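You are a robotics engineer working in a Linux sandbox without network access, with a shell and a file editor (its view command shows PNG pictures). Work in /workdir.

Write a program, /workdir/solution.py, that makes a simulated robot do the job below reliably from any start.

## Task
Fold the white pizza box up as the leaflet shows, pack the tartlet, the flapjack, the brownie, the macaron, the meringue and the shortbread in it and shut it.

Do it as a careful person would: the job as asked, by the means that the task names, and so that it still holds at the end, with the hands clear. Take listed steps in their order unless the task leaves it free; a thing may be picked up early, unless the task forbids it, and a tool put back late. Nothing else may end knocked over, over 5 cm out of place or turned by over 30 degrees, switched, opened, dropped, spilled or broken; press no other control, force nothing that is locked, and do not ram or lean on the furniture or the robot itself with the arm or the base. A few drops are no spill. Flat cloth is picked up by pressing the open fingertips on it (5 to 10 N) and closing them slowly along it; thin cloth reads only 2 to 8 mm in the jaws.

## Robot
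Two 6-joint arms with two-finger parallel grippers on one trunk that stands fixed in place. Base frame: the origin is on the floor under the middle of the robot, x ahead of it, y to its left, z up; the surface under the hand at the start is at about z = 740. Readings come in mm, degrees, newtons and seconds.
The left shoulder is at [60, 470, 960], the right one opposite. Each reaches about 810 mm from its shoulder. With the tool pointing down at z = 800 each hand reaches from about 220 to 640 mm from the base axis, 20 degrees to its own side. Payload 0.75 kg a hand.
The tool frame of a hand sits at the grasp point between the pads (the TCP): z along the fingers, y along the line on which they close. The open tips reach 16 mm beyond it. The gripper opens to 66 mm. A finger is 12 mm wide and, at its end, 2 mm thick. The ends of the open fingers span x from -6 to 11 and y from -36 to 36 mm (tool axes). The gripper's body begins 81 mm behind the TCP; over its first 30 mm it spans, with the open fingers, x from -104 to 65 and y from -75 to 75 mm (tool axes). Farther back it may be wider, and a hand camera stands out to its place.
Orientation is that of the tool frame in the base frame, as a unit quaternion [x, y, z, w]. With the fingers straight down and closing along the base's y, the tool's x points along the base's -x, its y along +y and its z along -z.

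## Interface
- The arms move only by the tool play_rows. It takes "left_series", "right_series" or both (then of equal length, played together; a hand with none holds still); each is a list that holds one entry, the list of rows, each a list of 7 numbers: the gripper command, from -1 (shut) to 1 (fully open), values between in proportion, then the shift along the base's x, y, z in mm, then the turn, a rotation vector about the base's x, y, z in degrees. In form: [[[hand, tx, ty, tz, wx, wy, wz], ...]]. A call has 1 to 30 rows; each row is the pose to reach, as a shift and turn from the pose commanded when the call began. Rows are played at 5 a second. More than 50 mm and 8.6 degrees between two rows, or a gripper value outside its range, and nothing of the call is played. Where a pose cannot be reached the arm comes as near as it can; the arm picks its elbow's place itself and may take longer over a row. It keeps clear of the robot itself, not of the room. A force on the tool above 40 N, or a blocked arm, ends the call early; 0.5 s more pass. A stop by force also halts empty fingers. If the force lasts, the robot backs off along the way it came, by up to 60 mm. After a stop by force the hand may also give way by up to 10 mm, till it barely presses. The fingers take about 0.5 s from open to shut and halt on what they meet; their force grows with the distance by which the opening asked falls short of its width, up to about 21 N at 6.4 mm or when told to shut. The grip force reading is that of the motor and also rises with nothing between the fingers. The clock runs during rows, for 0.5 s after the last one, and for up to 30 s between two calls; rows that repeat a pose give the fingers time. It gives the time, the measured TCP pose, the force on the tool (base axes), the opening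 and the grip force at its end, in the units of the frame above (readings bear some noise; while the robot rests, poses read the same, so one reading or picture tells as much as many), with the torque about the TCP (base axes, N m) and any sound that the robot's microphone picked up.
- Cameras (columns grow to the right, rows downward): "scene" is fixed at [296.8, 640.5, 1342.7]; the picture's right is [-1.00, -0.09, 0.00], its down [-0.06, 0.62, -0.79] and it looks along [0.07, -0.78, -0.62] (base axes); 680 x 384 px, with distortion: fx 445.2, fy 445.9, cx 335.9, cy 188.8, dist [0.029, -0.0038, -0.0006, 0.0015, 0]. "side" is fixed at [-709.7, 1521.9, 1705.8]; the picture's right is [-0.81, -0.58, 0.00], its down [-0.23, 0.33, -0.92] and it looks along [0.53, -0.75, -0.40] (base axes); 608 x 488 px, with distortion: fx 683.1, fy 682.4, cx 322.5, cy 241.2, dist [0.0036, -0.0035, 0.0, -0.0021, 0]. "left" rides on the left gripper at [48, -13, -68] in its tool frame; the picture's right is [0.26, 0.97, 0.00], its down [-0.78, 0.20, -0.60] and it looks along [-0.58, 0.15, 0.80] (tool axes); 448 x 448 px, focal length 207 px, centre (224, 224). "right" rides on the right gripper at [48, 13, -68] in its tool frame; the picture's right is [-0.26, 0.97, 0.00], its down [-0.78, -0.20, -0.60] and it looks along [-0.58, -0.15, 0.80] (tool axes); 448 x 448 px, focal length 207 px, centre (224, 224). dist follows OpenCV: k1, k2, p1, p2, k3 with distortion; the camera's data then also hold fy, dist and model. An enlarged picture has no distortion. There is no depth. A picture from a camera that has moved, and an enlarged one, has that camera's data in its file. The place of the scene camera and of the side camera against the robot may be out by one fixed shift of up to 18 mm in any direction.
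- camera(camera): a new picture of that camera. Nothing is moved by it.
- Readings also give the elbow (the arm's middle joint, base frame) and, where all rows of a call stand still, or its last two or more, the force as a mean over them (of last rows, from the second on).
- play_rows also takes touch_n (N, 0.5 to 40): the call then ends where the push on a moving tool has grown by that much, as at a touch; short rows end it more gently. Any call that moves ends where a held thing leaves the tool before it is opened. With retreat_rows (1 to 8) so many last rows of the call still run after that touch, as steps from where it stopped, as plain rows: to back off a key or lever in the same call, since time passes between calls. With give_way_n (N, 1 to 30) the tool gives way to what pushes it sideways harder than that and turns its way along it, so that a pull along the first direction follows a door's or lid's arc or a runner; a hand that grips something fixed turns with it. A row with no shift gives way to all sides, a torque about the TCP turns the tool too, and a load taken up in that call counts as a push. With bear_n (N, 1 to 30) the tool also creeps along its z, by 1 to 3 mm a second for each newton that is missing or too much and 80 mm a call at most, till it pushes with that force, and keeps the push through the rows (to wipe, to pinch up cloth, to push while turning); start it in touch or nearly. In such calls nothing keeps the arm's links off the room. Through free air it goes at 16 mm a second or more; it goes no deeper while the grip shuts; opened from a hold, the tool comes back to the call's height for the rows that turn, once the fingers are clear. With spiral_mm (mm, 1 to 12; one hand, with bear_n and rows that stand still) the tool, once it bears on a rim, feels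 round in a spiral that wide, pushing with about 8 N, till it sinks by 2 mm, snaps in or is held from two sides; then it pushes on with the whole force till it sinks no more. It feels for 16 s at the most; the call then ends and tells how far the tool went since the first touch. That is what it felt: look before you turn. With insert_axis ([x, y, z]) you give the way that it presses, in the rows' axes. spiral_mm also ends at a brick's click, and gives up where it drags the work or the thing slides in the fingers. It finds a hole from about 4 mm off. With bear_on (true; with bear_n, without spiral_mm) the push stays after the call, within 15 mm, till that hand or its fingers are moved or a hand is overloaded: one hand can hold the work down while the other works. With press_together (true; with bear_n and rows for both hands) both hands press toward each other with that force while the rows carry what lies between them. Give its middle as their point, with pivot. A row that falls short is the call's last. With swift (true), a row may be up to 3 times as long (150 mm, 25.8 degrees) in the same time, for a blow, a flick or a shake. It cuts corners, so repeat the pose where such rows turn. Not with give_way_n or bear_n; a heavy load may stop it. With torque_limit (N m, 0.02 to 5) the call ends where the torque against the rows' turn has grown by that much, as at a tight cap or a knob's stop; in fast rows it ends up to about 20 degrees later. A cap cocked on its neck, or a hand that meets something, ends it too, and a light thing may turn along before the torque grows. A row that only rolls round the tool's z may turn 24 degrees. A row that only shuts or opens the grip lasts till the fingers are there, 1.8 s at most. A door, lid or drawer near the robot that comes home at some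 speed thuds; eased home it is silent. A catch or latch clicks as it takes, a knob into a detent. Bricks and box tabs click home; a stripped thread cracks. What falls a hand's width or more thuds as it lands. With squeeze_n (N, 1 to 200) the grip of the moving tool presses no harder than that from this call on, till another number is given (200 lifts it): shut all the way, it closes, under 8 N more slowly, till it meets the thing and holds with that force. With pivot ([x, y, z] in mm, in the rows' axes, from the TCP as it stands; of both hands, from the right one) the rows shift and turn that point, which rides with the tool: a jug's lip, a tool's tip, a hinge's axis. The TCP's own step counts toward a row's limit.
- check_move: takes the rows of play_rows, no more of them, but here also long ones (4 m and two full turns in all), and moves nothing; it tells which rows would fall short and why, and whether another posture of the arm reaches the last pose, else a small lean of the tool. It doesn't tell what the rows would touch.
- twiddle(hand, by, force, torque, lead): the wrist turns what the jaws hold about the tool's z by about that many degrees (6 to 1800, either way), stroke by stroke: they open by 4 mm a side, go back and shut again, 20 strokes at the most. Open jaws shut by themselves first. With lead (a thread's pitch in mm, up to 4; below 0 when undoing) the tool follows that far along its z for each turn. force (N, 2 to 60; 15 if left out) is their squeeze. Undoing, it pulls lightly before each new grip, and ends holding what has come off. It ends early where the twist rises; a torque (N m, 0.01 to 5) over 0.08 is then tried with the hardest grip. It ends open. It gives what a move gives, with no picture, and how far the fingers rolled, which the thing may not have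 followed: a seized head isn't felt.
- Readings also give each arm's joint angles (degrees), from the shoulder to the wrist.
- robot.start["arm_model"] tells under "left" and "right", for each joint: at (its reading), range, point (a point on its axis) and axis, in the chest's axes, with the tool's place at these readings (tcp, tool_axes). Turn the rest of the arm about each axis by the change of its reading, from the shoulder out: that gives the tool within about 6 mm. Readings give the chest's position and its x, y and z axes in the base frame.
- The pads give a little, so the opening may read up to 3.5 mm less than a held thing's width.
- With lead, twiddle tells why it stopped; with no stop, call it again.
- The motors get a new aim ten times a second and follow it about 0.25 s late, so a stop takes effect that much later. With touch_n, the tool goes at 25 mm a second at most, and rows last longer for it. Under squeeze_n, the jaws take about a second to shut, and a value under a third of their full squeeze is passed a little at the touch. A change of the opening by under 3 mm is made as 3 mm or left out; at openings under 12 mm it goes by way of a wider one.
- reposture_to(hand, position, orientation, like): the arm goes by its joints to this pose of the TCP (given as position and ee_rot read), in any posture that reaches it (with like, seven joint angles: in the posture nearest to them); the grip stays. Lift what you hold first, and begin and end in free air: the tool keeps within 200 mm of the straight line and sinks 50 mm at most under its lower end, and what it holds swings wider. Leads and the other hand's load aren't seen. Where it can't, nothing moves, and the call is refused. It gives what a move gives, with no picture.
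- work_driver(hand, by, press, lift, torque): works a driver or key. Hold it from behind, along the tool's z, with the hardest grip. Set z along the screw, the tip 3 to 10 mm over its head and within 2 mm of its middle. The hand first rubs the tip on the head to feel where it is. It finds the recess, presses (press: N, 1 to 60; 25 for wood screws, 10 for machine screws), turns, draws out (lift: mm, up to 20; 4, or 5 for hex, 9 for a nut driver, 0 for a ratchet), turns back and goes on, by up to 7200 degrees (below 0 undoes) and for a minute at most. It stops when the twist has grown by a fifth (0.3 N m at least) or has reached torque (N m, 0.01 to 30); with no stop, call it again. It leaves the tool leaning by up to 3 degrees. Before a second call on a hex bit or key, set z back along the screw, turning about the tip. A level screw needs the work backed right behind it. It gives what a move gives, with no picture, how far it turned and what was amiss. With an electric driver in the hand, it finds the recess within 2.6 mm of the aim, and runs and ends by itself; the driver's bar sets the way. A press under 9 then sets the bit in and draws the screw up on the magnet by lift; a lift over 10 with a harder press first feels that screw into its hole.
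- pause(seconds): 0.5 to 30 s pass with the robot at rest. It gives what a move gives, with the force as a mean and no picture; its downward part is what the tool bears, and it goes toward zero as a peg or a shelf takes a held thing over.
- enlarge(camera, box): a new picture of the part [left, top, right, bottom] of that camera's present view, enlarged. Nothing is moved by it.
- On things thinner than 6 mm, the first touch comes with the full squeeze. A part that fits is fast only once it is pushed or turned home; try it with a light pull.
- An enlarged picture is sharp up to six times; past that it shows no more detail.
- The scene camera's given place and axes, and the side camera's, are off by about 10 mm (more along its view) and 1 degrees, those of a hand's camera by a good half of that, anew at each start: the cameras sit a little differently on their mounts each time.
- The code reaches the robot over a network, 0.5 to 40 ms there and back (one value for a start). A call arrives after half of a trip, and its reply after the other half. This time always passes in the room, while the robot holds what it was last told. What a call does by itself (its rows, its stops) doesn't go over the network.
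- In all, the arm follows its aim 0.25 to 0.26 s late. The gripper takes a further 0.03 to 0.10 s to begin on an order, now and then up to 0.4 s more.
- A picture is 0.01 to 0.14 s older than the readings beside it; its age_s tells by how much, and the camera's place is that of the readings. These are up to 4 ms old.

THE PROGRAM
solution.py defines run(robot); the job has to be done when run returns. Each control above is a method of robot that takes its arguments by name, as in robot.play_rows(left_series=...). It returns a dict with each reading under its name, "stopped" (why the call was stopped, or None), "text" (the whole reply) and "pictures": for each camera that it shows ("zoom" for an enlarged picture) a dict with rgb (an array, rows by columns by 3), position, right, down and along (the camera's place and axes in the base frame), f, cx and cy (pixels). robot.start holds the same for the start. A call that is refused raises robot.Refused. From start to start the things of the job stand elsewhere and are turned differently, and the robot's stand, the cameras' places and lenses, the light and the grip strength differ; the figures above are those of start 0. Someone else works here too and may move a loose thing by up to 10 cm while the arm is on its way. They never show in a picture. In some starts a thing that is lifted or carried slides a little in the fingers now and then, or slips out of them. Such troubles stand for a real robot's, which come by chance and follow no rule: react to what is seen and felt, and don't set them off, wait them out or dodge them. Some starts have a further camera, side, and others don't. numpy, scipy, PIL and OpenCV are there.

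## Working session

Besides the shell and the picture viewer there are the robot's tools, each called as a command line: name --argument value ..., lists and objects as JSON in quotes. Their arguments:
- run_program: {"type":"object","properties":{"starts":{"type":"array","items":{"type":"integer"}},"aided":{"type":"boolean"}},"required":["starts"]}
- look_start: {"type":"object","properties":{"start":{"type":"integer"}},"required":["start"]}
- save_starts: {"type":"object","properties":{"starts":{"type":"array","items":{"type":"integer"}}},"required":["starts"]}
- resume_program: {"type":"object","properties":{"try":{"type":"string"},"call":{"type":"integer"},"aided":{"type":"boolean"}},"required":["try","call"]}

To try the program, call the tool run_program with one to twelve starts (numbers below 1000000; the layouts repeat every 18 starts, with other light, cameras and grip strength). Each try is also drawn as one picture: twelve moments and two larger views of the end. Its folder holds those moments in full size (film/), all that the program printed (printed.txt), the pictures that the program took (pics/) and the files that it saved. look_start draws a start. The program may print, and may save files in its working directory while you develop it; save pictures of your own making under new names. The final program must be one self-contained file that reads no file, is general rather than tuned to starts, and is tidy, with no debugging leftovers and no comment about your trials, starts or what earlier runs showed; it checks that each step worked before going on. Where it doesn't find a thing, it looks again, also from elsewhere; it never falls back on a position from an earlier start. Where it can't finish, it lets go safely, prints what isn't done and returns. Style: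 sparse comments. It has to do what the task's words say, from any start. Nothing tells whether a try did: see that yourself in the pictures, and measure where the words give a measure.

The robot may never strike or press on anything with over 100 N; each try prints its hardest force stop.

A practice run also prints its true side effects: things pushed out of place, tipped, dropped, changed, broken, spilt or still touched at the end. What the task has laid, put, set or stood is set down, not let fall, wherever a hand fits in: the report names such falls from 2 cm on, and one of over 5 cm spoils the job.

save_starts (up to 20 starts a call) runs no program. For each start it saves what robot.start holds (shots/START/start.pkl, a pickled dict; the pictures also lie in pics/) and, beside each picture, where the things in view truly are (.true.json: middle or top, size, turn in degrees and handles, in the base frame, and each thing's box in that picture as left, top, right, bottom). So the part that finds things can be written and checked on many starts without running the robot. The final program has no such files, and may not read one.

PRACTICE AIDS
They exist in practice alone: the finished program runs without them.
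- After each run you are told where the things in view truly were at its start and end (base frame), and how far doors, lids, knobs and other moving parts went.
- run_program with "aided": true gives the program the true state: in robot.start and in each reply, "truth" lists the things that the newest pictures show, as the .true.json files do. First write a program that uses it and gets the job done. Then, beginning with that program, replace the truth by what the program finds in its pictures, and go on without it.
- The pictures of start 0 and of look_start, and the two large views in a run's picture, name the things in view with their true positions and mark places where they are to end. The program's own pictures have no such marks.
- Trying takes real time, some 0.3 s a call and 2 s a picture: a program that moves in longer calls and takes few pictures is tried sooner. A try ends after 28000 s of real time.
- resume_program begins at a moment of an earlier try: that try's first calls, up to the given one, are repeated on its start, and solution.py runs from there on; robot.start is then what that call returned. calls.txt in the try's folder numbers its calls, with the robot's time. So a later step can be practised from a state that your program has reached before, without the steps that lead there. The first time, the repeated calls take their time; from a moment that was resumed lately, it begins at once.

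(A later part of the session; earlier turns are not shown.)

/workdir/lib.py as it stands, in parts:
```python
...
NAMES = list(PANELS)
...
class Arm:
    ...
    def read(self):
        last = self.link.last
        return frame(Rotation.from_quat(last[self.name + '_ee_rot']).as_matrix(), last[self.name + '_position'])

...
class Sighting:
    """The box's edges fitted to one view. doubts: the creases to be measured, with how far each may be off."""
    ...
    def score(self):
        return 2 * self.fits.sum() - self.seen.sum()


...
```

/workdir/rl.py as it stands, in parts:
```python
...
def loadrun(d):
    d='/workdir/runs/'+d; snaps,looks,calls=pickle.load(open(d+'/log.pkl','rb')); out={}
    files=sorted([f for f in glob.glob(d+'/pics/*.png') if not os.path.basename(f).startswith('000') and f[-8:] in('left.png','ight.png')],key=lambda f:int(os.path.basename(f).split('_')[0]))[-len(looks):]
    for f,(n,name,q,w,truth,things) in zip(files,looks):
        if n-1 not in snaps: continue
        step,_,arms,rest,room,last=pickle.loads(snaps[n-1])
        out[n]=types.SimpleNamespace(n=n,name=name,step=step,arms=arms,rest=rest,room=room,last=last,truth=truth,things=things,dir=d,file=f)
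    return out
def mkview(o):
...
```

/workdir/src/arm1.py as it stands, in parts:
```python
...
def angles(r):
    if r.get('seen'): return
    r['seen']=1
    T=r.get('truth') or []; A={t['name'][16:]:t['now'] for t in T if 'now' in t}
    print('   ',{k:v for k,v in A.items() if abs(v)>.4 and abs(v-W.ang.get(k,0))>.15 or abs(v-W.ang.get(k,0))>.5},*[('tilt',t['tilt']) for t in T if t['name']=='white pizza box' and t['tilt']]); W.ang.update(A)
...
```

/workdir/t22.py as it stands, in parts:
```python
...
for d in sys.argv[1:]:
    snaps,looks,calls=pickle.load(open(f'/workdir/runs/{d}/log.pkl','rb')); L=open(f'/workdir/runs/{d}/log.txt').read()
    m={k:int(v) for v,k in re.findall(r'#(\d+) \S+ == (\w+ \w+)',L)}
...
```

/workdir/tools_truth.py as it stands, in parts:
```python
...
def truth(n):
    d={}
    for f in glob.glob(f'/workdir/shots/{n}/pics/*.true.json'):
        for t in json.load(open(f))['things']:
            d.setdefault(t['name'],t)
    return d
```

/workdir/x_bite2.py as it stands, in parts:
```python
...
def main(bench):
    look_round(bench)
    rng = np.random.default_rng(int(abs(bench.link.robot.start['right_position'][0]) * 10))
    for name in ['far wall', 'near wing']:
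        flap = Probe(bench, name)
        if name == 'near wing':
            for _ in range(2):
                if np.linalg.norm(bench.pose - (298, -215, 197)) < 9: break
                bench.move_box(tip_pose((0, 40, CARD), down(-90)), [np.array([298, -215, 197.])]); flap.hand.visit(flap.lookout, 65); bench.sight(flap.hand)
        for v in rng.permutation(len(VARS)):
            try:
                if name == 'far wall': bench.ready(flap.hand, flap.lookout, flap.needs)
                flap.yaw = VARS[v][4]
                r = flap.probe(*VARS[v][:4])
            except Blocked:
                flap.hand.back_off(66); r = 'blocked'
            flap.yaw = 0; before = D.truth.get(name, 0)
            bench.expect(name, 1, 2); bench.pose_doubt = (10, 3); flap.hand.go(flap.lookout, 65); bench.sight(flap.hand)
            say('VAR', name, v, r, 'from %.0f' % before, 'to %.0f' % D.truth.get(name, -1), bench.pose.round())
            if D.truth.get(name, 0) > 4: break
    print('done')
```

run_program --starts '[118,154,10,82,100,28,46,64]' --aided true

```text
start 118: the program ran to its end; ended at 286 s after 234 calls; force stops 2, the hardest at 40 N; side effects: none; picture: runs/105_start118/film.png
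truly, at the start (base frame, mm): white pizza box middle [267.0, -233.0, 741.0], turned 173.0 degrees; tartlet middle [441.0, -21.0, 753.0], turned 27.0 degrees; white pizza box inside top [267.0, -234.0, 743.0], turned 173.0 degrees; flapjack middle [516.0, 12.0, 753.0], turned 111.0 degrees; brownie middle [407.0, 58.0, 754.0], turned 18.0 degrees; macaron middle [483.0, 91.0, 754.0], turned 30.0 degrees; meringue middle [374.0, 138.0, 754.0], turned 116.0 degrees; shortbread middle [449.0, 170.0, 752.0], turned 109.0 degrees; white pizza box left side middle [392.0, -249.0, 741.0], turned to 0.0 degrees (shut 90.0, open 0.0); white pizza box left front ear middle [408.0, -117.0, 741.0], turned to -0.0 degrees (shut 90.0, open 0.0); small baking tray middle [445.0, 75.0, 744.0], turned 23.0 degrees; white pizza box front wall middle [283.0, -103.0, 741.0], turned to -0.0 degrees (shut 90.0, open 0.0); white pizza box wall top middle [287.0, -76.0, 741.0], turned to 0.0 degrees (shut 90.0, open 0.0); box leaflet middle [602.0, -333.0, 873.0], turned -88.0 degrees; white pizza box inner wall middle [290.0, -49.0, 741.0], turned to 0.0 degrees (shut 90.0, open 0.0); white pizza box left back ear middle [375.0, -378.0, 741.0], turned to 0.0 degrees (shut 90.0, open 0.0)
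truly, at the end (base frame, mm): white pizza box middle [287.0, -289.0, 741.0], turned 156.0 degrees; tartlet middle [441.0, -21.0, 753.0], turned 27.0 degrees; white pizza box inside top [286.0, -291.0, 743.0], turned 156.0 degrees; flapjack middle [516.0, 12.0, 753.0], turned 111.0 degrees; brownie middle [407.0, 58.0, 754.0], turned 18.0 degrees; macaron middle [483.0, 91.0, 754.0], turned 30.0 degrees; meringue middle [374.0, 138.0, 754.0], turned 116.0 degrees; shortbread middle [449.0, 170.0, 752.0], turned 109.0 degrees; white pizza box right side middle [172.0, -239.0, 742.0], turned to 0.3 degrees (shut 90.0, open 0.0); white pizza box front wall middle [340.0, -170.0, 742.0], turned to 0.2 degrees (shut 90.0, open 0.0); white pizza box right front ear middle [226.0, -118.0, 742.0], turned to 0.3 degrees (shut 90.0, open 0.0); white pizza box wall top middle [351.0, -145.0, 742.0], turned to -0.1 degrees (shut 90.0, open 0.0); white pizza box inner wall middle [362.0, -120.0, 742.0], turned to -0.1 degrees (shut 90.0, open 0.0); white pizza box left side middle [402.0, -340.0, 744.0], turned to 5.8 degrees (shut 90.0, open 0.0); white pizza box back wall middle [235.0, -409.0, 741.0], turned to 0.0 degrees (shut 90.0, open 0.0); white pizza box left front ear middle [455.0, -219.0, 744.0], turned to 0.4 degrees (shut 90.0, open 0.0)
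truly, parts that move: white pizza box left side turns from 90 (shut) to 0 (open) degrees: 0 at the start, 0 to 24.7 on the way, 5.8 at the end; white pizza box left front ear turns from 90 (shut) to 0 (open) degrees: -0 at the start, -0 to 0.5 on the way, 0.4 at the end; white pizza box front wall turns from 90 (shut) to 0 (open) degrees: -0 at the start, -0 to 0.6 on the way, 0.2 at the end; white pizza box wall top turns from 90 (shut) to 0 (open) degrees: 0 at the start, -0.1 to 0 on the way, -0.1 at the end; white pizza box inner wall turns from 90 (shut) to 0 (open) degrees: 0 at the start, -0.1 to 0 on the way, -0.1 at the end; white pizza box left back ear turns from 90 (shut) to 0 (open) degrees: 0 at the start, 0 to 0.6 on the way, 0.5 at the end; white pizza box back wall turns from 90 (shut) to 0 (open) degrees: -0 at the start, -0 to 0.4 on the way, 0 at the end; white pizza box right side turns from 90 (shut) to 0 (open) degrees: 0 at the start, 0 to 0.3 on the way, 0.3 at the end
234 find the box and the pastries                                                             ~~~~~~~~~~~^^^^^^^^^^^
  File "solution.py", line 1260, in sight
    raise Failed('the box was lost from sight')
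<run_path>.Failed: the box was lost from sight

start 154: the program ran to its end; ended at 224 s after 175 calls; force stops 0; side effects: none; picture: runs/105_start154/film.png
truly, at the start (base frame, mm): white pizza box middle [267.0, -233.0, 741.0], turned 173.0 degrees; tartlet middle [441.0, -21.0, 753.0], turned 27.0 degrees; white pizza box inside top [267.0, -234.0, 743.0], turned 173.0 degrees; flapjack middle [516.0, 12.0, 753.0], turned 111.0 degrees; brownie middle [407.0, 58.0, 754.0], turned 18.0 degrees; macaron middle [483.0, 91.0, 754.0], turned 30.0 degrees; meringue middle [374.0, 138.0, 754.0], turned 116.0 degrees; shortbread middle [449.0, 170.0, 752.0], turned 109.0 degrees; small baking tray middle [445.0, 75.0, 744.0], turned 23.0 degrees; white pizza box front wall middle [283.0, -103.0, 741.0], turned to -0.0 degrees (shut 90.0, open 0.0); white pizza box wall top middle [287.0, -76.0, 741.0], turned to 0.0 degrees (shut 90.0, open 0.0); white pizza box inner wall middle [290.0, -49.0, 741.0], turned to 0.0 degrees (shut 90.0, open 0.0); white pizza box left front ear middle [408.0, -117.0, 741.0], turned to -0.0 degrees (shut 90.0, open 0.0); white pizza box right front ear middle [159.0, -85.0, 741.0], turned to -0.0 degrees (shut 90.0, open 0.0); white pizza box left side middle [392.0, -249.0, 741.0], turned to 0.0 degrees (shut 90.0, open 0.0); white pizza box right side middle [142.0, -217.0, 741.0], turned to 0.0 degrees (shut 90.0, open 0.0)
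truly, at the end (base frame, mm): white pizza box middle [317.0, -245.0, 741.0], turned 160.0 degrees; tartlet middle [445.0, 1.0, 753.0], turned 27.0 degrees; white pizza box inside top [316.0, -246.0, 743.0], turned 160.0 degrees; flapjack middle [520.0, 32.0, 753.0], turned 111.0 degrees; brownie middle [411.0, 80.0, 754.0], turned 18.0 degrees; macaron middle [486.0, 111.0, 754.0], turned 30.0 degrees; meringue middle [378.0, 159.0, 754.0], turned 116.0 degrees; shortbread middle [453.0, 191.0, 752.0], turned 109.0 degrees; white pizza box right side middle [199.0, -201.0, 742.0], turned to 0.4 degrees (shut 90.0, open 0.0); white pizza box back wall middle [272.0, -367.0, 742.0], turned to 0.0 degrees (shut 90.0, open 0.0); white pizza box right back ear middle [154.0, -323.0, 742.0], turned to 0.4 degrees (shut 90.0, open 0.0); white pizza box front wall middle [362.0, -122.0, 742.0], turned to 0.0 degrees (shut 90.0, open 0.0); white pizza box right front ear middle [245.0, -77.0, 742.0], turned to 0.4 degrees (shut 90.0, open 0.0); white pizza box left side middle [435.0, -288.0, 744.0], turned to 5.3 degrees (shut 90.0, open 0.0); white pizza box wall top middle [371.0, -96.0, 742.0], turned to 0.4 degrees (shut 90.0, open 0.0); white pizza box left back ear middle [389.0, -410.0, 744.0], turned to 0.5 degrees (shut 90.0, open 0.0)
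truly, parts that move: white pizza box front wall turns from 90 (shut) to 0 (open) degrees: -0 at the start, -0 to 0.6 on the way, 0 at the end; white pizza box wall top turns from 90 (shut) to 0 (open) degrees: 0 at the start, -0.1 to 0.4 on the way, 0.4 at the end; white pizza box inner wall turns from 90 (shut) to 0 (open) degrees: 0 at the start, 0 to 0.3 on the way, 0.3 at the end; white pizza box left front ear turns from 90 (shut) to 0 (open) degrees: -0 at the start, -0 to 0.4 on the way, 0.4 at the end; white pizza box right front ear turns from 90 (shut) to 0 (open) degrees: -0 at the start, -0 to 0.4 on the way, 0.4 at the end; white pizza box left side turns from 90 (shut) to 0 (open) degrees: 0 at the start, 0 to 23.8 on the way, 5.3 at the end; white pizza box right side turns from 90 (shut) to 0 (open) degrees: 0 at the start, 0 to 0.4 on the way, 0.4 at the end; white pizza box back wall turns from 90 (shut) to 0 (open) degrees: -0 at the start, -0 to 0.2 on the way, 0 at the end
175 find the box and the pastries                                                             ~~~~~~~~~~~^^^^^^^^^^^
  File "solution.py", line 1260, in sight
    raise Failed('the box was lost from sight')
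<run_path>.Failed: the box was lost from sight

start 10: the program ran to its end; ended at 220 s after 172 calls; force stops 1, the hardest at 40 N; side effects: none; picture: runs/105_start10/film.png
truly, at the start (base frame, mm): white pizza box middle [267.0, -233.0, 741.0], turned 173.0 degrees; tartlet middle [441.0, -21.0, 753.0], turned 27.0 degrees; white pizza box inside top [267.0, -234.0, 743.0], turned 173.0 degrees; flapjack middle [516.0, 12.0, 753.0], turned 111.0 degrees; brownie middle [407.0, 58.0, 754.0], turned 18.0 degrees; macaron middle [483.0, 91.0, 754.0], turned 30.0 degrees; meringue middle [374.0, 138.0, 754.0], turned 116.0 degrees; shortbread middle [449.0, 170.0, 752.0], turned 109.0 degrees; small baking tray middle [445.0, 75.0, 744.0], turned 23.0 degrees; white pizza box front wall middle [283.0, -103.0, 741.0], turned to -0.0 degrees (shut 90.0, open 0.0); white pizza box left front ear middle [408.0, -117.0, 741.0], turned to -0.0 degrees (shut 90.0, open 0.0); white pizza box wall top middle [287.0, -76.0, 741.0], turned to 0.0 degrees (shut 90.0, open 0.0); white pizza box left side middle [392.0, -249.0, 741.0], turned to 0.0 degrees (shut 90.0, open 0.0); white pizza box inner wall middle [290.0, -49.0, 741.0], turned to 0.0 degrees (shut 90.0, open 0.0); white pizza box back wall middle [250.0, -362.0, 741.0], turned to -0.0 degrees (shut 90.0, open 0.0); white pizza box left back ear middle [375.0, -378.0, 741.0], turned to 0.0 degrees (shut 90.0, open 0.0)
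truly, at the end (base frame, mm): white pizza box middle [293.0, -284.0, 741.0], turned 158.0 degrees; tartlet middle [442.0, -21.0, 753.0], turned 27.0 degrees; white pizza box inside top [293.0, -285.0, 743.0], turned 158.0 degrees; flapjack middle [517.0, 12.0, 753.0], turned 111.0 degrees; brownie middle [408.0, 58.0, 754.0], turned 18.0 degrees; macaron middle [483.0, 91.0, 754.0], turned 30.0 degrees; meringue middle [374.0, 137.0, 754.0], turned 116.0 degrees; shortbread middle [449.0, 170.0, 752.0], turned 109.0 degrees; white pizza box right side middle [177.0, -237.0, 742.0], turned to 0.3 degrees (shut 90.0, open 0.0); white pizza box front wall middle [341.0, -162.0, 742.0], turned to 0.5 degrees (shut 90.0, open 0.0); white pizza box wall top middle [352.0, -137.0, 742.0], turned to -0.1 degrees (shut 90.0, open 0.0); white pizza box right front ear middle [225.0, -114.0, 742.0], turned to 0.3 degrees (shut 90.0, open 0.0); white pizza box left side middle [410.0, -330.0, 745.0], turned to 7.3 degrees (shut 90.0, open 0.0); white pizza box inner wall middle [361.0, -112.0, 742.0], turned to -0.0 degrees (shut 90.0, open 0.0); white pizza box back wall middle [245.0, -405.0, 741.0], turned to 0.0 degrees (shut 90.0, open 0.0); white pizza box left front ear middle [459.0, -206.0, 745.0], turned to 0.2 degrees (shut 90.0, open 0.0)
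truly, parts that move: white pizza box front wall turns from 90 (shut) to 0 (open) degrees: -0 at the start, -0 to 0.6 on the way, 0.5 at the end; white pizza box left front ear turns from 90 (shut) to 0 (open) degrees: -0 at the start, -0 to 0.2 on the way, 0.2 at the end; white pizza box wall top turns from 90 (shut) to 0 (open) degrees: 0 at the start, -0.1 to 0 on the way, -0.1 at the end; white pizza box left side turns from 90 (shut) to 0 (open) degrees: 0 at the start, 0 to 26.8 on the way, 7.3 at the end; white pizza box inner wall turns from 90 (shut) to 0 (open) degrees: 0 at the start, 0 to 0 on the way, -0 at the end; white pizza box back wall turns from 90 (shut) to 0 (open) degrees: -0 at the start, -0 to 0.2 on the way, 0 at the end; white pizza box left back ear turns from 90 (shut) to 0 (open) degrees: 0 at the start, 0 to 0.5 on the way, 0.5 at the end; white pizza box lid turns from 90 (shut) to 0 (open) degrees: 0 at the start, 0 to 0 on the way, -0 at the end
172 find the box and the pastries                                                             ~~~~~~~~~~~^^^^^^^^^^^
  File "solution.py", line 1260, in sight
    raise Failed('the box was lost from sight')
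<run_path>.Failed: the box was lost from sight

start 82: the program ran to its end; ended at 182 s after 146 calls; force stops 0; side effects: none; picture: runs/105_start82/film.png
truly, at the start (base frame, mm): white pizza box middle [267.0, -233.0, 741.0], turned 173.0 degrees; tartlet middle [441.0, -21.0, 753.0], turned 27.0 degrees; white pizza box inside top [267.0, -234.0, 743.0], turned 173.0 degrees; flapjack middle [516.0, 12.0, 753.0], turned 111.0 degrees; brownie middle [407.0, 58.0, 754.0], turned 18.0 degrees; macaron middle [483.0, 91.0, 754.0], turned 30.0 degrees; meringue middle [374.0, 138.0, 754.0], turned 116.0 degrees; shortbread middle [449.0, 170.0, 752.0], turned 109.0 degrees; white pizza box front wall middle [283.0, -103.0, 741.0], turned to -0.0 degrees (shut 90.0, open 0.0); white pizza box left front ear middle [408.0, -117.0, 741.0], turned to -0.0 degrees (shut 90.0, open 0.0); white pizza box wall top middle [287.0, -76.0, 741.0], turned to 0.0 degrees (shut 90.0, open 0.0); white pizza box inner wall middle [290.0, -49.0, 741.0], turned to 0.0 degrees (shut 90.0, open 0.0); white pizza box left side middle [392.0, -249.0, 741.0], turned to 0.0 degrees (shut 90.0, open 0.0); white pizza box right front ear middle [159.0, -85.0, 741.0], turned to -0.0 degrees (shut 90.0, open 0.0); white pizza box back wall middle [250.0, -362.0, 741.0], turned to -0.0 degrees (shut 90.0, open 0.0); white pizza box left back ear middle [375.0, -378.0, 741.0], turned to 0.0 degrees (shut 90.0, open 0.0)
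truly, at the end (base frame, mm): white pizza box middle [317.0, -256.0, 741.0], turned 166.0 degrees; tartlet middle [446.0, -3.0, 753.0], turned 27.0 degrees; white pizza box inside top [317.0, -258.0, 743.0], turned 166.0 degrees; flapjack middle [521.0, 29.0, 753.0], turned 111.0 degrees; brownie middle [411.0, 76.0, 754.0], turned 18.0 degrees; macaron middle [487.0, 108.0, 754.0], turned 30.0 degrees; meringue middle [377.0, 154.0, 754.0], turned 116.0 degrees; shortbread middle [452.0, 187.0, 752.0], turned 110.0 degrees; white pizza box right side middle [195.0, -226.0, 742.0], turned to 0.2 degrees (shut 90.0, open 0.0); white pizza box right back ear middle [164.0, -352.0, 742.0], turned to 0.3 degrees (shut 90.0, open 0.0); white pizza box back wall middle [285.0, -383.0, 741.0], turned to 0.0 degrees (shut 90.0, open 0.0); white pizza box right front ear middle [228.0, -97.0, 742.0], turned to 0.2 degrees (shut 90.0, open 0.0); white pizza box front wall middle [349.0, -130.0, 742.0], turned to 0.0 degrees (shut 90.0, open 0.0); white pizza box wall top middle [356.0, -103.0, 742.0], turned to 0.4 degrees (shut 90.0, open 0.0); white pizza box left side middle [439.0, -287.0, 744.0], turned to 6.2 degrees (shut 90.0, open 0.0); white pizza box inner wall middle [362.0, -77.0, 742.0], turned to 0.4 degrees (shut 90.0, open 0.0)
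truly, parts that move: white pizza box front wall turns from 90 (shut) to 0 (open) degrees: -0 at the start, -0 to 0.6 on the way, 0 at the end; white pizza box left front ear turns from 90 (shut) to 0 (open) degrees: -0 at the start, -0 to 0.2 on the way, 0.2 at the end; white pizza box wall top turns from 90 (shut) to 0 (open) degrees: 0 at the start, 0 to 0.4 on the way, 0.4 at the end; white pizza box inner wall turns from 90 (shut) to 0 (open) degrees: 0 at the start, 0 to 0.4 on the way, 0.4 at the end; white pizza box left side turns from 90 (shut) to 0 (open) degrees: 0 at the start, 0 to 25 on the way, 6.2 at the end; white pizza box right front ear turns from 90 (shut) to 0 (open) degrees: -0 at the start, -0 to 0.2 on the way, 0.2 at the end; white pizza box back wall turns from 90 (shut) to 0 (open) degrees: -0 at the start, -0 to 0.1 on the way, 0 at the end; white pizza box left back ear turns from 90 (shut) to 0 (open) degrees: 0 at the start, 0 to 0.4 on the way, 0.4 at the end
146 find the box and the pastries                                                             ~~~~~~~~~~~^^^^^^^^^^^
  File "solution.py", line 1260, in sight
    raise Failed('the box was lost from sight')
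<run_path>.Failed: the box was lost from sight

start 100: the program ran to its end; ended at 167 s after 136 calls; force stops 0; side effects: tb tray was pushed out of place; picture: runs/105_start100/film.png
truly, at the start (base frame, mm): white pizza box middle [267.0, -233.0, 741.0], turned 173.0 degrees; tartlet middle [441.0, -21.0, 753.0], turned 27.0 degrees; white pizza box inside top [267.0, -234.0, 743.0], turned 173.0 degrees; flapjack middle [516.0, 12.0, 753.0], turned 111.0 degrees; brownie middle [407.0, 58.0, 754.0], turned 18.0 degrees; macaron middle [483.0, 91.0, 754.0], turned 30.0 degrees; meringue middle [374.0, 138.0, 754.0], turned 116.0 degrees; shortbread middle [449.0, 170.0, 752.0], turned 109.0 degrees; white pizza box front wall middle [283.0, -103.0, 741.0], turned to -0.0 degrees (shut 90.0, open 0.0); white pizza box left front ear middle [408.0, -117.0, 741.0], turned to -0.0 degrees (shut 90.0, open 0.0); white pizza box wall top middle [287.0, -76.0, 741.0], turned to 0.0 degrees (shut 90.0, open 0.0); white pizza box inner wall middle [290.0, -49.0, 741.0], turned to 0.0 degrees (shut 90.0, open 0.0); small baking tray middle [445.0, 75.0, 744.0], turned 23.0 degrees; white pizza box left side middle [392.0, -249.0, 741.0], turned to 0.0 degrees (shut 90.0, open 0.0); white pizza box right front ear middle [159.0, -85.0, 741.0], turned to -0.0 degrees (shut 90.0, open 0.0); white pizza box right side middle [142.0, -217.0, 741.0], turned to 0.0 degrees (shut 90.0, open 0.0)
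truly, at the end (base frame, mm): white pizza box middle [331.0, -193.0, 741.0], turned 165.0 degrees; tartlet middle [465.0, 59.0, 753.0], turned 30.0 degrees; white pizza box inside top [331.0, -194.0, 743.0], turned 165.0 degrees; flapjack middle [538.0, 95.0, 753.0], turned 114.0 degrees; brownie middle [427.0, 136.0, 754.0], turned 22.0 degrees; macaron middle [500.0, 172.0, 754.0], turned 33.0 degrees; meringue middle [388.0, 213.0, 754.0], turned 120.0 degrees; shortbread middle [462.0, 249.0, 752.0], turned 113.0 degrees; white pizza box back wall middle [298.0, -319.0, 742.0], turned to 0.0 degrees (shut 90.0, open 0.0); white pizza box right back ear middle [176.0, -287.0, 742.0], turned to 0.2 degrees (shut 90.0, open 0.0); white pizza box right side middle [209.0, -161.0, 742.0], turned to 0.3 degrees (shut 90.0, open 0.0); white pizza box left back ear middle [419.0, -350.0, 745.0], turned to 0.3 degrees (shut 90.0, open 0.0); white pizza box left side middle [452.0, -225.0, 745.0], turned to 8.2 degrees (shut 90.0, open 0.0); white pizza box lid middle [266.0, -440.0, 742.0], turned to -0.0 degrees (shut 90.0, open 0.0); white pizza box front wall middle [364.0, -66.0, 742.0], turned to 0.1 degrees (shut 90.0, open 0.0); white pizza box right lid wing middle [153.0, -414.0, 742.0], turned to 0.1 degrees (shut 90.0, open 0.0)
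truly, parts that move: white pizza box front wall turns from 90 (shut) to 0 (open) degrees: -0 at the start, -0 to 0.7 on the way, 0.1 at the end; white pizza box left front ear turns from 90 (shut) to 0 (open) degrees: -0 at the start, -0 to 1.3 on the way, 1.3 at the end; white pizza box wall top turns from 90 (shut) to 0 (open) degrees: 0 at the start, -0.1 to 0.1 on the way, 0.1 at the end; white pizza box inner wall turns from 90 (shut) to 0 (open) degrees: 0 at the start, 0 to 0 on the way, -0 at the end; white pizza box left side turns from 90 (shut) to 0 (open) degrees: 0 at the start, 0 to 26.9 on the way, 8.2 at the end; white pizza box right front ear turns from 90 (shut) to 0 (open) degrees: -0 at the start, -0 to 0.3 on the way, 0.3 at the end; white pizza box right side turns from 90 (shut) to 0 (open) degrees: 0 at the start, 0 to 0.3 on the way, 0.3 at the end; white pizza box back wall turns from 90 (shut) to 0 (open) degrees: -0 at the start, -0 to 0.2 on the way, 0 at the end
136 find the box and the pastries                                                             ~~~~~~~~~~~^^^^^^^^^^^
  File "solution.py", line 1260, in sight
    raise Failed('the box was lost from sight')
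<run_path>.Failed: the box was lost from sight

start 28: the program ran to its end; ended at 207 s after 165 calls; force stops 1, the hardest at 40 N; side effects: none; picture: runs/105_start28/film.png
truly, at the start (base frame, mm): white pizza box middle [267.0, -233.0, 741.0], turned 173.0 degrees; tartlet middle [441.0, -21.0, 753.0], turned 27.0 degrees; white pizza box inside top [267.0, -234.0, 743.0], turned 173.0 degrees; flapjack middle [516.0, 12.0, 753.0], turned 111.0 degrees; brownie middle [407.0, 58.0, 754.0], turned 18.0 degrees; macaron middle [483.0, 91.0, 754.0], turned 30.0 degrees; meringue middle [374.0, 138.0, 754.0], turned 116.0 degrees; shortbread middle [449.0, 170.0, 752.0], turned 109.0 degrees; white pizza box left front ear middle [408.0, -117.0, 741.0], turned to -0.0 degrees (shut 90.0, open 0.0); white pizza box left side middle [392.0, -249.0, 741.0], turned to 0.0 degrees (shut 90.0, open 0.0); white pizza box front wall middle [283.0, -103.0, 741.0], turned to -0.0 degrees (shut 90.0, open 0.0); white pizza box wall top middle [287.0, -76.0, 741.0], turned to 0.0 degrees (shut 90.0, open 0.0); white pizza box inner wall middle [290.0, -49.0, 741.0], turned to 0.0 degrees (shut 90.0, open 0.0); small baking tray middle [445.0, 75.0, 744.0], turned 23.0 degrees; box leaflet middle [602.0, -333.0, 873.0], turned -88.0 degrees; white pizza box left back ear middle [375.0, -378.0, 741.0], turned to 0.0 degrees (shut 90.0, open 0.0)
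truly, at the end (base frame, mm): white pizza box middle [309.0, -243.0, 741.0], turned 170.0 degrees; tartlet middle [452.0, 10.0, 753.0], turned 29.0 degrees; white pizza box inside top [309.0, -245.0, 743.0], turned 170.0 degrees; flapjack middle [526.0, 44.0, 753.0], turned 112.0 degrees; brownie middle [416.0, 88.0, 754.0], turned 20.0 degrees; macaron middle [491.0, 122.0, 754.0], turned 31.0 degrees; meringue middle [380.0, 166.0, 754.0], turned 118.0 degrees; shortbread middle [455.0, 200.0, 752.0], turned 111.0 degrees; white pizza box right side middle [185.0, -222.0, 742.0], turned to 0.4 degrees (shut 90.0, open 0.0); white pizza box back wall middle [287.0, -372.0, 741.0], turned to 0.0 degrees (shut 90.0, open 0.0); white pizza box right back ear middle [163.0, -350.0, 742.0], turned to 0.3 degrees (shut 90.0, open 0.0); white pizza box front wall middle [332.0, -114.0, 742.0], turned to 0.1 degrees (shut 90.0, open 0.0); white pizza box right front ear middle [208.0, -91.0, 742.0], turned to 0.3 degrees (shut 90.0, open 0.0); white pizza box left side middle [433.0, -265.0, 744.0], turned to 7.1 degrees (shut 90.0, open 0.0); white pizza box wall top middle [336.0, -87.0, 742.0], turned to 0.1 degrees (shut 90.0, open 0.0); white pizza box inner wall middle [341.0, -61.0, 742.0], turned to 0.1 degrees (shut 90.0, open 0.0)
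truly, parts that move: white pizza box left front ear turns from 90 (shut) to 0 (open) degrees: -0 at the start, -0 to 0.3 on the way, 0.2 at the end; white pizza box left side turns from 90 (shut) to 0 (open) degrees: 0 at the start, 0 to 27 on the way, 7.1 at the end; white pizza box front wall turns from 90 (shut) to 0 (open) degrees: -0 at the start, -0 to 0.6 on the way, 0.1 at the end; white pizza box wall top turns from 90 (shut) to 0 (open) degrees: 0 at the start, -0.1 to 0.1 on the way, 0.1 at the end; white pizza box inner wall turns from 90 (shut) to 0 (open) degrees: 0 at the start, 0 to 0.1 on the way, 0.1 at the end; white pizza box left back ear turns from 90 (shut) to 0 (open) degrees: 0 at the start, 0 to 0.7 on the way, 0.6 at the end; white pizza box back wall turns from 90 (shut) to 0 (open) degrees: -0 at the start, -0 to 0.2 on the way, 0 at the end; white pizza box right side turns from 90 (shut) to 0 (open) degrees: 0 at the start, 0 to 0.4 on the way, 0.4 at the end
165 find the box and the pastries                                                             ~~~~~~~~~~~^^^^^^^^^^^
  File "solution.py", line 1260, in sight
    raise Failed('the box was lost from sight')
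<run_path>.Failed: the box was lost from sight

start 46: the program ran to its end; ended at 187 s after 155 calls; force stops 2, the hardest at 40 N; side effects: none; picture: runs/105_start46/film.png
truly, at the start (base frame, mm): white pizza box middle [267.0, -233.0, 741.0], turned 173.0 degrees; tartlet middle [441.0, -21.0, 753.0], turned 27.0 degrees; white pizza box inside top [267.0, -234.0, 743.0], turned 173.0 degrees; flapjack middle [516.0, 12.0, 753.0], turned 111.0 degrees; brownie middle [407.0, 58.0, 754.0], turned 18.0 degrees; macaron middle [483.0, 91.0, 754.0], turned 30.0 degrees; meringue middle [374.0, 138.0, 754.0], turned 116.0 degrees; shortbread middle [449.0, 170.0, 752.0], turned 109.0 degrees; small baking tray middle [445.0, 75.0, 744.0], turned 23.0 degrees; white pizza box inner wall middle [290.0, -49.0, 741.0], turned to 0.0 degrees (shut 90.0, open 0.0); white pizza box front wall middle [283.0, -103.0, 741.0], turned to -0.0 degrees (shut 90.0, open 0.0); white pizza box wall top middle [287.0, -76.0, 741.0], turned to 0.0 degrees (shut 90.0, open 0.0); white pizza box right front ear middle [159.0, -85.0, 741.0], turned to -0.0 degrees (shut 90.0, open 0.0); white pizza box left front ear middle [408.0, -117.0, 741.0], turned to -0.0 degrees (shut 90.0, open 0.0); white pizza box right side middle [142.0, -217.0, 741.0], turned to 0.0 degrees (shut 90.0, open 0.0); white pizza box left side middle [392.0, -249.0, 741.0], turned to 0.0 degrees (shut 90.0, open 0.0)
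truly, at the end (base frame, mm): white pizza box middle [318.0, -225.0, 741.0], turned 168.0 degrees; tartlet middle [459.0, 25.0, 753.0], turned 30.0 degrees; white pizza box inside top [317.0, -226.0, 743.0], turned 168.0 degrees; flapjack middle [532.0, 61.0, 753.0], turned 114.0 degrees; brownie middle [421.0, 102.0, 754.0], turned 21.0 degrees; macaron middle [494.0, 138.0, 754.0], turned 33.0 degrees; meringue middle [383.0, 179.0, 754.0], turned 119.0 degrees; shortbread middle [456.0, 215.0, 752.0], turned 112.0 degrees; white pizza box right side middle [195.0, -198.0, 742.0], turned to 0.2 degrees (shut 90.0, open 0.0); white pizza box back wall middle [290.0, -352.0, 742.0], turned to 0.0 degrees (shut 90.0, open 0.0); white pizza box right back ear middle [167.0, -325.0, 742.0], turned to 0.3 degrees (shut 90.0, open 0.0); white pizza box front wall middle [346.0, -97.0, 742.0], turned to 0.0 degrees (shut 90.0, open 0.0); white pizza box left side middle [441.0, -251.0, 744.0], turned to 5.2 degrees (shut 90.0, open 0.0); white pizza box right front ear middle [224.0, -68.0, 742.0], turned to 0.3 degrees (shut 90.0, open 0.0); white pizza box left back ear middle [412.0, -379.0, 744.0], turned to 0.6 degrees (shut 90.0, open 0.0); white pizza box wall top middle [352.0, -70.0, 742.0], turned to 0.4 degrees (shut 90.0, open 0.0)
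truly, parts that move: white pizza box inner wall turns from 90 (shut) to 0 (open) degrees: 0 at the start, 0 to 0.3 on the way, 0.3 at the end; white pizza box front wall turns from 90 (shut) to 0 (open) degrees: -0 at the start, -0 to 0.5 on the way, 0 at the end; white pizza box wall top turns from 90 (shut) to 0 (open) degrees: 0 at the start, 0 to 0.4 on the way, 0.4 at the end; white pizza box right front ear turns from 90 (shut) to 0 (open) degrees: -0 at the start, -0 to 0.3 on the way, 0.3 at the end; white pizza box left front ear turns from 90 (shut) to 0 (open) degrees: -0 at the start, -0 to 0.4 on the way, 0.3 at the end; white pizza box right side turns from 90 (shut) to 0 (open) degrees: 0 at the start, 0 to 0.2 on the way, 0.2 at the end; white pizza box left side turns from 90 (shut) to 0 (open) degrees: 0 at the start, 0 to 22.2 on the way, 5.2 at the end; white pizza box back wall turns from 90 (shut) to 0 (open) degrees: -0 at the start, -0 to 0.2 on the way, 0 at the end
155 find the box and the pastries                                                             ~~~~~~~~~~~^^^^^^^^^^^
  File "solution.py", line 1260, in sight
    raise Failed('the box was lost from sight')
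<run_path>.Failed: the box was lost from sight

start 64: the program ran to its end; ended at 304 s after 245 calls; force stops 3, the hardest at 40 N; side effects: tb tray was pushed out of place; picture: runs/105_start64/film.png
truly, at the start (base frame, mm): white pizza box middle [267.0, -233.0, 741.0], turned 173.0 degrees; tartlet middle [441.0, -21.0, 753.0], turned 27.0 degrees; white pizza box inside top [267.0, -234.0, 743.0], turned 173.0 degrees; flapjack middle [516.0, 12.0, 753.0], turned 111.0 degrees; brownie middle [407.0, 59.0, 754.0], turned 18.0 degrees; macaron middle [483.0, 91.0, 754.0], turned 30.0 degrees; meringue middle [374.0, 138.0, 754.0], turned 116.0 degrees; shortbread middle [449.0, 170.0, 752.0], turned 109.0 degrees; small baking tray middle [445.0, 75.0, 744.0], turned 23.0 degrees; white pizza box front wall middle [283.0, -103.0, 741.0], turned to -0.0 degrees (shut 90.0, open 0.0); white pizza box inner wall middle [290.0, -49.0, 741.0], turned to 0.0 degrees (shut 90.0, open 0.0); white pizza box left front ear middle [408.0, -117.0, 741.0], turned to -0.0 degrees (shut 90.0, open 0.0); white pizza box wall top middle [287.0, -76.0, 741.0], turned to 0.0 degrees (shut 90.0, open 0.0); white pizza box left side middle [392.0, -248.0, 741.0], turned to 0.0 degrees (shut 90.0, open 0.0); white pizza box right front ear middle [159.0, -85.0, 741.0], turned to -0.0 degrees (shut 90.0, open 0.0); white pizza box right side middle [142.0, -217.0, 741.0], turned to 0.0 degrees (shut 90.0, open 0.0)
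truly, at the end (base frame, mm): white pizza box middle [332.0, -195.0, 741.0], turned 161.0 degrees; tartlet middle [461.0, 55.0, 753.0], turned 29.0 degrees; white pizza box inside top [332.0, -197.0, 743.0], turned 161.0 degrees; flapjack middle [535.0, 89.0, 753.0], turned 113.0 degrees; brownie middle [425.0, 132.0, 754.0], turned 20.0 degrees; macaron middle [499.0, 167.0, 754.0], turned 32.0 degrees; meringue middle [388.0, 210.0, 754.0], turned 118.0 degrees; shortbread middle [462.0, 245.0, 752.0], turned 111.0 degrees; white pizza box back wall middle [290.0, -319.0, 742.0], turned to 0.0 degrees (shut 90.0, open 0.0); white pizza box right back ear middle [172.0, -278.0, 742.0], turned to 0.4 degrees (shut 90.0, open 0.0); white pizza box right side middle [213.0, -155.0, 742.0], turned to 0.3 degrees (shut 90.0, open 0.0); white pizza box left back ear middle [409.0, -358.0, 745.0], turned to 0.9 degrees (shut 90.0, open 0.0); white pizza box left side middle [451.0, -235.0, 744.0], turned to 6.4 degrees (shut 90.0, open 0.0); white pizza box lid middle [250.0, -438.0, 742.0], turned to -0.0 degrees (shut 90.0, open 0.0); white pizza box right lid wing middle [139.0, -404.0, 742.0], turned to 0.1 degrees (shut 90.0, open 0.0); white pizza box front wall middle [374.0, -71.0, 742.0], turned to 0.1 degrees (shut 90.0, open 0.0)
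truly, parts that move: white pizza box front wall turns from 90 (shut) to 0 (open) degrees: -0 at the start, -0 to 0.7 on the way, 0.1 at the end; white pizza box inner wall turns from 90 (shut) to 0 (open) degrees: 0 at the start, -0.1 to 0 on the way, -0.1 at the end; white pizza box left front ear turns from 90 (shut) to 0 (open) degrees: -0 at the start, -0.3 to 0.4 on the way, -0.3 at the end; white pizza box wall top turns from 90 (shut) to 0 (open) degrees: 0 at the start, -0.2 to 0 on the way, 0 at the end; white pizza box left side turns from 90 (shut) to 0 (open) degrees: 0 at the start, 0 to 25.9 on the way, 6.4 at the end; white pizza box right front ear turns from 90 (shut) to 0 (open) degrees: -0 at the start, -0 to 0.3 on the way, 0.3 at the end; white pizza box right side turns from 90 (shut) to 0 (open) degrees: 0 at the start, 0 to 0.3 on the way, 0.3 at the end; white pizza box back wall turns from 90 (shut) to 0 (open) degrees: -0 at the start, -0 to 0.2 on the way, 0 at the end
245 find the box and the pastries                                                             ~~~~~~~~~~~^^^^^^^^^^^
  File "solution.py", line 1260, in sight
    raise Failed('the box was lost from sight')
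<run_path>.Failed: the box was lost from sight
```

```bash
cd /workdir; for p in 'far wall' 'near wing'; do for v in 0 1 2 3 4 5 6 7; do echo "$p v$v:" $(cat runs/105_start*/log.txt | grep "VAR $p $v " | sed -E 's/.*VAR \w+ \w+ [0-9] //; s/held (\S+) w (\S+) x (\S+) grip (\S+) fz (\S+).*/\1(g\4,f\5)/; s/blocked.*/B/'); done; done; grep -h 'VAR near wing' runs/105_start118/log.txt runs/105_start154/log.txt
```

```text
far wall v0: 17(g10.9,f22) 11(g9.7,f21) 11(g10.5,f21) 11(g9.6,f22) B
far wall v1: 17(g15.0,f28) B 17(g13.6,f29) B
far wall v2: B B B B
far wall v3: 7(g10.0,f21) 7(g11.2,f22) 17(g11.1,f21) 7(g11.5,f20) 11(g10.7,f21)
far wall v4: 7(g9.9,f20) 3(g9.6,f20) 7(g11.2,f20) 17(g9.5,f20) 17(g10.5,f21) 17(g10.6,f21)
far wall v5: -9(g32.9,f0) B 3(g22.8,f27)
far wall v6: 15(g10.4,f21) 17(g10.2,f22) 17(g9.8,f21) 11(g9.7,f20) 15(g10.5,f21) 15(g8.6,f20)
far wall v7: B 11(g6.1,f20)
near wing v0:
near wing v1:
near wing v2:
near wing v3:
near wing v4:
near wing v5:
near wing v6:
near wing v7:
```

```bash
cd /workdir && for s in 118 154 10 82 100 28 46 64; do echo "-- $s"; grep -h 'VAR\|STOP' runs/105_start$s/log.txt | cut -d' ' -f1,3- | cut -c1-110; done
```

```text
-- 118
#94 VAR far wall 4 held 3 w 59.0 x -16.7 grip 9.6 fz 20 from 0 to 0 [ 283. -290.  169.]
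#104 STOP row 2 (right hand): the force on the tool passed its limit 
#111 VAR far wall 2 blocked from 0 to 0 [ 236. -286.  168.]
#140 VAR far wall 0 held 11 w 58.8 x -16.7 grip 9.7 fz 21 from 0 to 0 [ 267. -288.  163.]
#150 STOP row 2 (right hand): the force on the tool passed its limit 
#157 VAR far wall 1 blocked from 1 to 1 [ 225. -281.  162.]
#183 VAR far wall 5 held -9 w 37.2 x -0.5 grip 32.9 fz 0 from 0 to 0 [ 268. -303.  160.]
#197 VAR far wall 3 held 7 w 59.6 x -13.9 grip 10.0 fz 21 from 2 to 2 [ 272. -303.  159.]
#213 VAR far wall 6 held 17 w 59.2 x -16.5 grip 9.8 fz 21 from 6 to 6 [ 271. -302.  155.]
-- 154
#95 VAR far wall 4 held 7 w 58.0 x -14.2 grip 11.2 fz 20 from 0 to 0 [ 298. -292.  168.]
#109 VAR far wall 3 held 7 w 59.2 x -16.1 grip 11.2 fz 22 from 0 to 0 [ 301. -291.  167.]
#123 VAR far wall 0 held 11 w 58.4 x -16.7 grip 10.5 fz 21 from 0 to 0 [ 307. -287.  165.]
#137 VAR far wall 6 held 11 w 59.2 x -15.4 grip 9.7 fz 20 from 1 to 1 [ 304. -285.  163.]
#154 VAR far wall 1 held 17 w 58.8 x -14.9 grip 13.6 fz 29 from 5 to 5 [ 301. -281.  159.]
-- 10
#95 VAR far wall 4 held 7 w 56.9 x -14.2 grip 9.9 fz 20 from 0 to 0 [ 293. -287.  166.]
#110 VAR far wall 6 held 15 w 58.0 x -11.9 grip 10.4 fz 21 from 3 to 3 [ 294. -282.  165.]
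#119 STOP row 2 (right hand): the force on the tool passed its limit 
#126 VAR far wall 2 blocked from 4 to 4 [ 249. -274.  164.]
#151 VAR far wall 0 held 17 w 59.5 x -15.1 grip 10.9 fz 22 from 7 to 7 [ 280. -294.  157.]
-- 82
#96 VAR far wall 7 held 11 w 59.8 x -13.5 grip 6.1 fz 20 from 1 to 1 [ 300. -296.  170.]
#110 VAR far wall 3 held 11 w 59.5 x -14.2 grip 10.7 fz 21 from 2 to 2 [ 306. -295.  170.]
#125 VAR far wall 4 held 17 w 60.2 x -15.1 grip 10.6 fz 21 from 6 to 6 [ 304. -292.  166.]
-- 100
#100 VAR far wall 1 held 17 w 59.6 x -13.7 grip 15.0 fz 28 from 4 to 4 [ 288. -293.  167.]
#115 VAR far wall 6 held 17 w 60.0 x -15.0 grip 10.2 fz 22 from 8 to 8 [ 287. -289.  163.]
-- 28
#91 STOP row 2 (right hand): the force on the tool passed its limit 
#98 VAR far wall 2 blocked from 0 to 0 [ 270. -300.  171.]
#113 VAR far wall 0 held 11 w 59.7 x -13.0 grip 9.6 fz 22 from 1 to 1 [ 274. -297.  170.]
#128 VAR far wall 6 held 15 w 57.8 x -15.3 grip 10.5 fz 21 from 4 to 4 [ 276. -298.  170.]
#144 VAR far wall 3 held 17 w 59.4 x -14.6 grip 11.1 fz 21 from 7 to 7 [ 274. -295.  167.]
-- 46
#86 STOP row 2 (right hand): the force on the tool passed its limit 
#93 VAR far wall 5 blocked from -0 to -0 [ 277. -297.  171.]
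#103 STOP row 2 (right hand): the force on the tool passed its limit 
#110 VAR far wall 7 blocked from 1 to 1 [ 246. -296.  171.]
#134 VAR far wall 4 held 17 w 54.8 x -10.7 grip 9.5 fz 20 from 5 to 5 [ 284. -291.  167.]
-- 64
#96 VAR far wall 3 held 7 w 57.8 x -15.9 grip 11.5 fz 20 from 0 to 0 [ 288. -296.  170.]
#110 VAR far wall 5 held 3 w 51.2 x -11.6 grip 22.8 fz 27 from 0 to 0 [ 273. -289.  168.]
#121 STOP row 2 (right hand): the force on the tool passed its limit 
#128 VAR far wall 1 blocked from 0 to 0 [ 234. -287.  167.]
#148 STOP row 2 (right hand): the force on the tool passed its limit 
#155 VAR far wall 2 blocked from 0 to 0 [ 240. -294.  164.]
#179 VAR far wall 6 held 15 w 52.1 x -12.6 grip 8.6 fz 20 from 2 to 2 [ 281. -292.  159.]
#188 STOP row 2 (right hand): the force on the tool passed its limit 
#195 VAR far wall 0 blocked from 3 to 3 [ 258. -287.  158.]
#224 VAR far wall 4 held 17 w 57.8 x -11.7 grip 10.5 fz 21 from 6 to 6 [ 277. -317.  155.]
```

```bash
cd /workdir && cat rl.py | head -50; cat > t_over.py <<'E'
from rl import *
import re,glob
for d in sys.argv[1:]:
    R=loadrun(d); L=open(f'/workdir/runs/{d}/log.txt').read().split('\n'); out=[]
    for i,l in enumerate(L):
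        m=re.search(r'overbend (\w+ ?\w*) top',l)
        if not m or 'wall' in m[1]: continue
        name=m[1]; n=int(L[i+1].split()[0][1:]); o=R[min(R,key=lambda k:abs(k-n))]; v=mkview(o)
        prev=R[max(k for k in R if k<n-3)]
        r=o.rest; res=[]
        for ang in (r['angles'][name],prev.truth[name]):
            s=Sighting(v,r['pose'],{**r['angles'],name:ang},r['doubts'],r['pose_doubt']); k=NAMES.index(name)
            res.append('%.0f:%.0f/%.0f s%.0f'%(s.angles[name],s.fits[k],s.seen[k],s.score()))
        out.append('%s true %.0f %s'%(name[:6],o.truth[name],' vs '.join(res)))
    print(d,' | '.join(out),flush=True)
E
(python3 t_over.py 104_start148 104_start110 104_start153 104_start146 104_start150 > /tmp/a.txt &  python3 t_over.py 104_start151 104_start155 104_start158 104_start160 104_start147 > /tmp/b.txt; wait); cat /tmp/a.txt /tmp/b.txt
```

```text
"""replay helpers for logged runs"""
from off import *
import os
def loadrun(d):
    d='/workdir/runs/'+d; snaps,looks,calls=pickle.load(open(d+'/log.pkl','rb')); out={}
    files=sorted([f for f in glob.glob(d+'/pics/*.png') if not os.path.basename(f).startswith('000') and f[-8:] in('left.png','ight.png')],key=lambda f:int(os.path.basename(f).split('_')[0]))[-len(looks):]
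    for f,(n,name,q,w,truth,things) in zip(files,looks):
        if n-1 not in snaps: continue
        step,_,arms,rest,room,last=pickle.loads(snaps[n-1])
        out[n]=types.SimpleNamespace(n=n,name=name,step=step,arms=arms,rest=rest,room=room,last=last,truth=truth,things=things,dir=d,file=f)
    return out
def mkview(o):
    link=types.SimpleNamespace(last=o.last,arms=[])
    for nm in (('left' if o.name=='right' else 'right'),o.name):
        a=Arm.__new__(Arm); a.__dict__.update(o.arms[nm]); a.link=link; link.arms.append(a)
        a.chain=Chain.__new__(Chain); a.chain.__dict__.update(o.arms[nm]['chain'])
    f=o.file; assert f.endswith(o.name+'.png')
    import json; j=json.load(open(f[:-3]+'json'))
    return View(a,dict(rgb=np.array(Image.open(f).convert('RGB')),f=j['f'],cx=j['cx'],cy=j['cy']))
104_start148 far wi true 100 101:14/18 s91 vs 98:10/19 s82 | flap true 74 75:24/24 s43 vs 75:24/24 s43 | near w true 63 101:20/29 s80 vs 65:13/15 s72
104_start110 far wi true 97 110:44/59 s97 vs 98:14/17 s83 | flap true 72 69:30/32 s63 vs 69:30/32 s63 | flap true 79 81:23/23 s63 vs 76:22/24 s59 | near w true 93 107:26/45 s88 vs 69:0/13 s67
104_start153 far wi true 98 99:12/16 s95 vs 72:0/19 s71 | flap true 73 74:24/24 s63 vs 74:24/24 s63 | flap true 77 78:22/23 s54 vs 78:22/23 s55 | near w true 95 110:31/56 s73 vs 96:11/14 s83
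104_start146 far wi true 99 100:17/20 s89 vs 100:17/20 s87 | flap true 73 70:24/25 s53 vs 70:24/26 s53 | flap true 77 74:24/24 s53 vs 74:24/24 s52 | flap true 82 84:21/22 s54 vs 84:21/22 s52 | near w true 93 94:13/14 s75 vs 70:0/17 s47
104_start150 far wi true 99 109:43/57 s84 vs 69:1/27 s32 | flap true 74 76:21/30 s36 vs 76:21/30 s34 | near w true 93 111:38/52 s80 vs 71:0/12 s46Traceback (most recent call last):
  File "/workdir/t_over.py", line 8, in <module>
    name=m[1]; n=int(L[i+1].split()[0][1:]); o=R[min(R,key=lambda k:abs(k-n))]; v=mkview(o)
                                                                                  ~~~~~~^^^
  File "/workdir/rl.py", line 15, in mkview
    a=Arm.__new__(Arm); a.__dict__.update(o.arms[nm]); a.link=link; link.arms.append(a)
      ^^^
NameError: name 'Arm' is not defined
```

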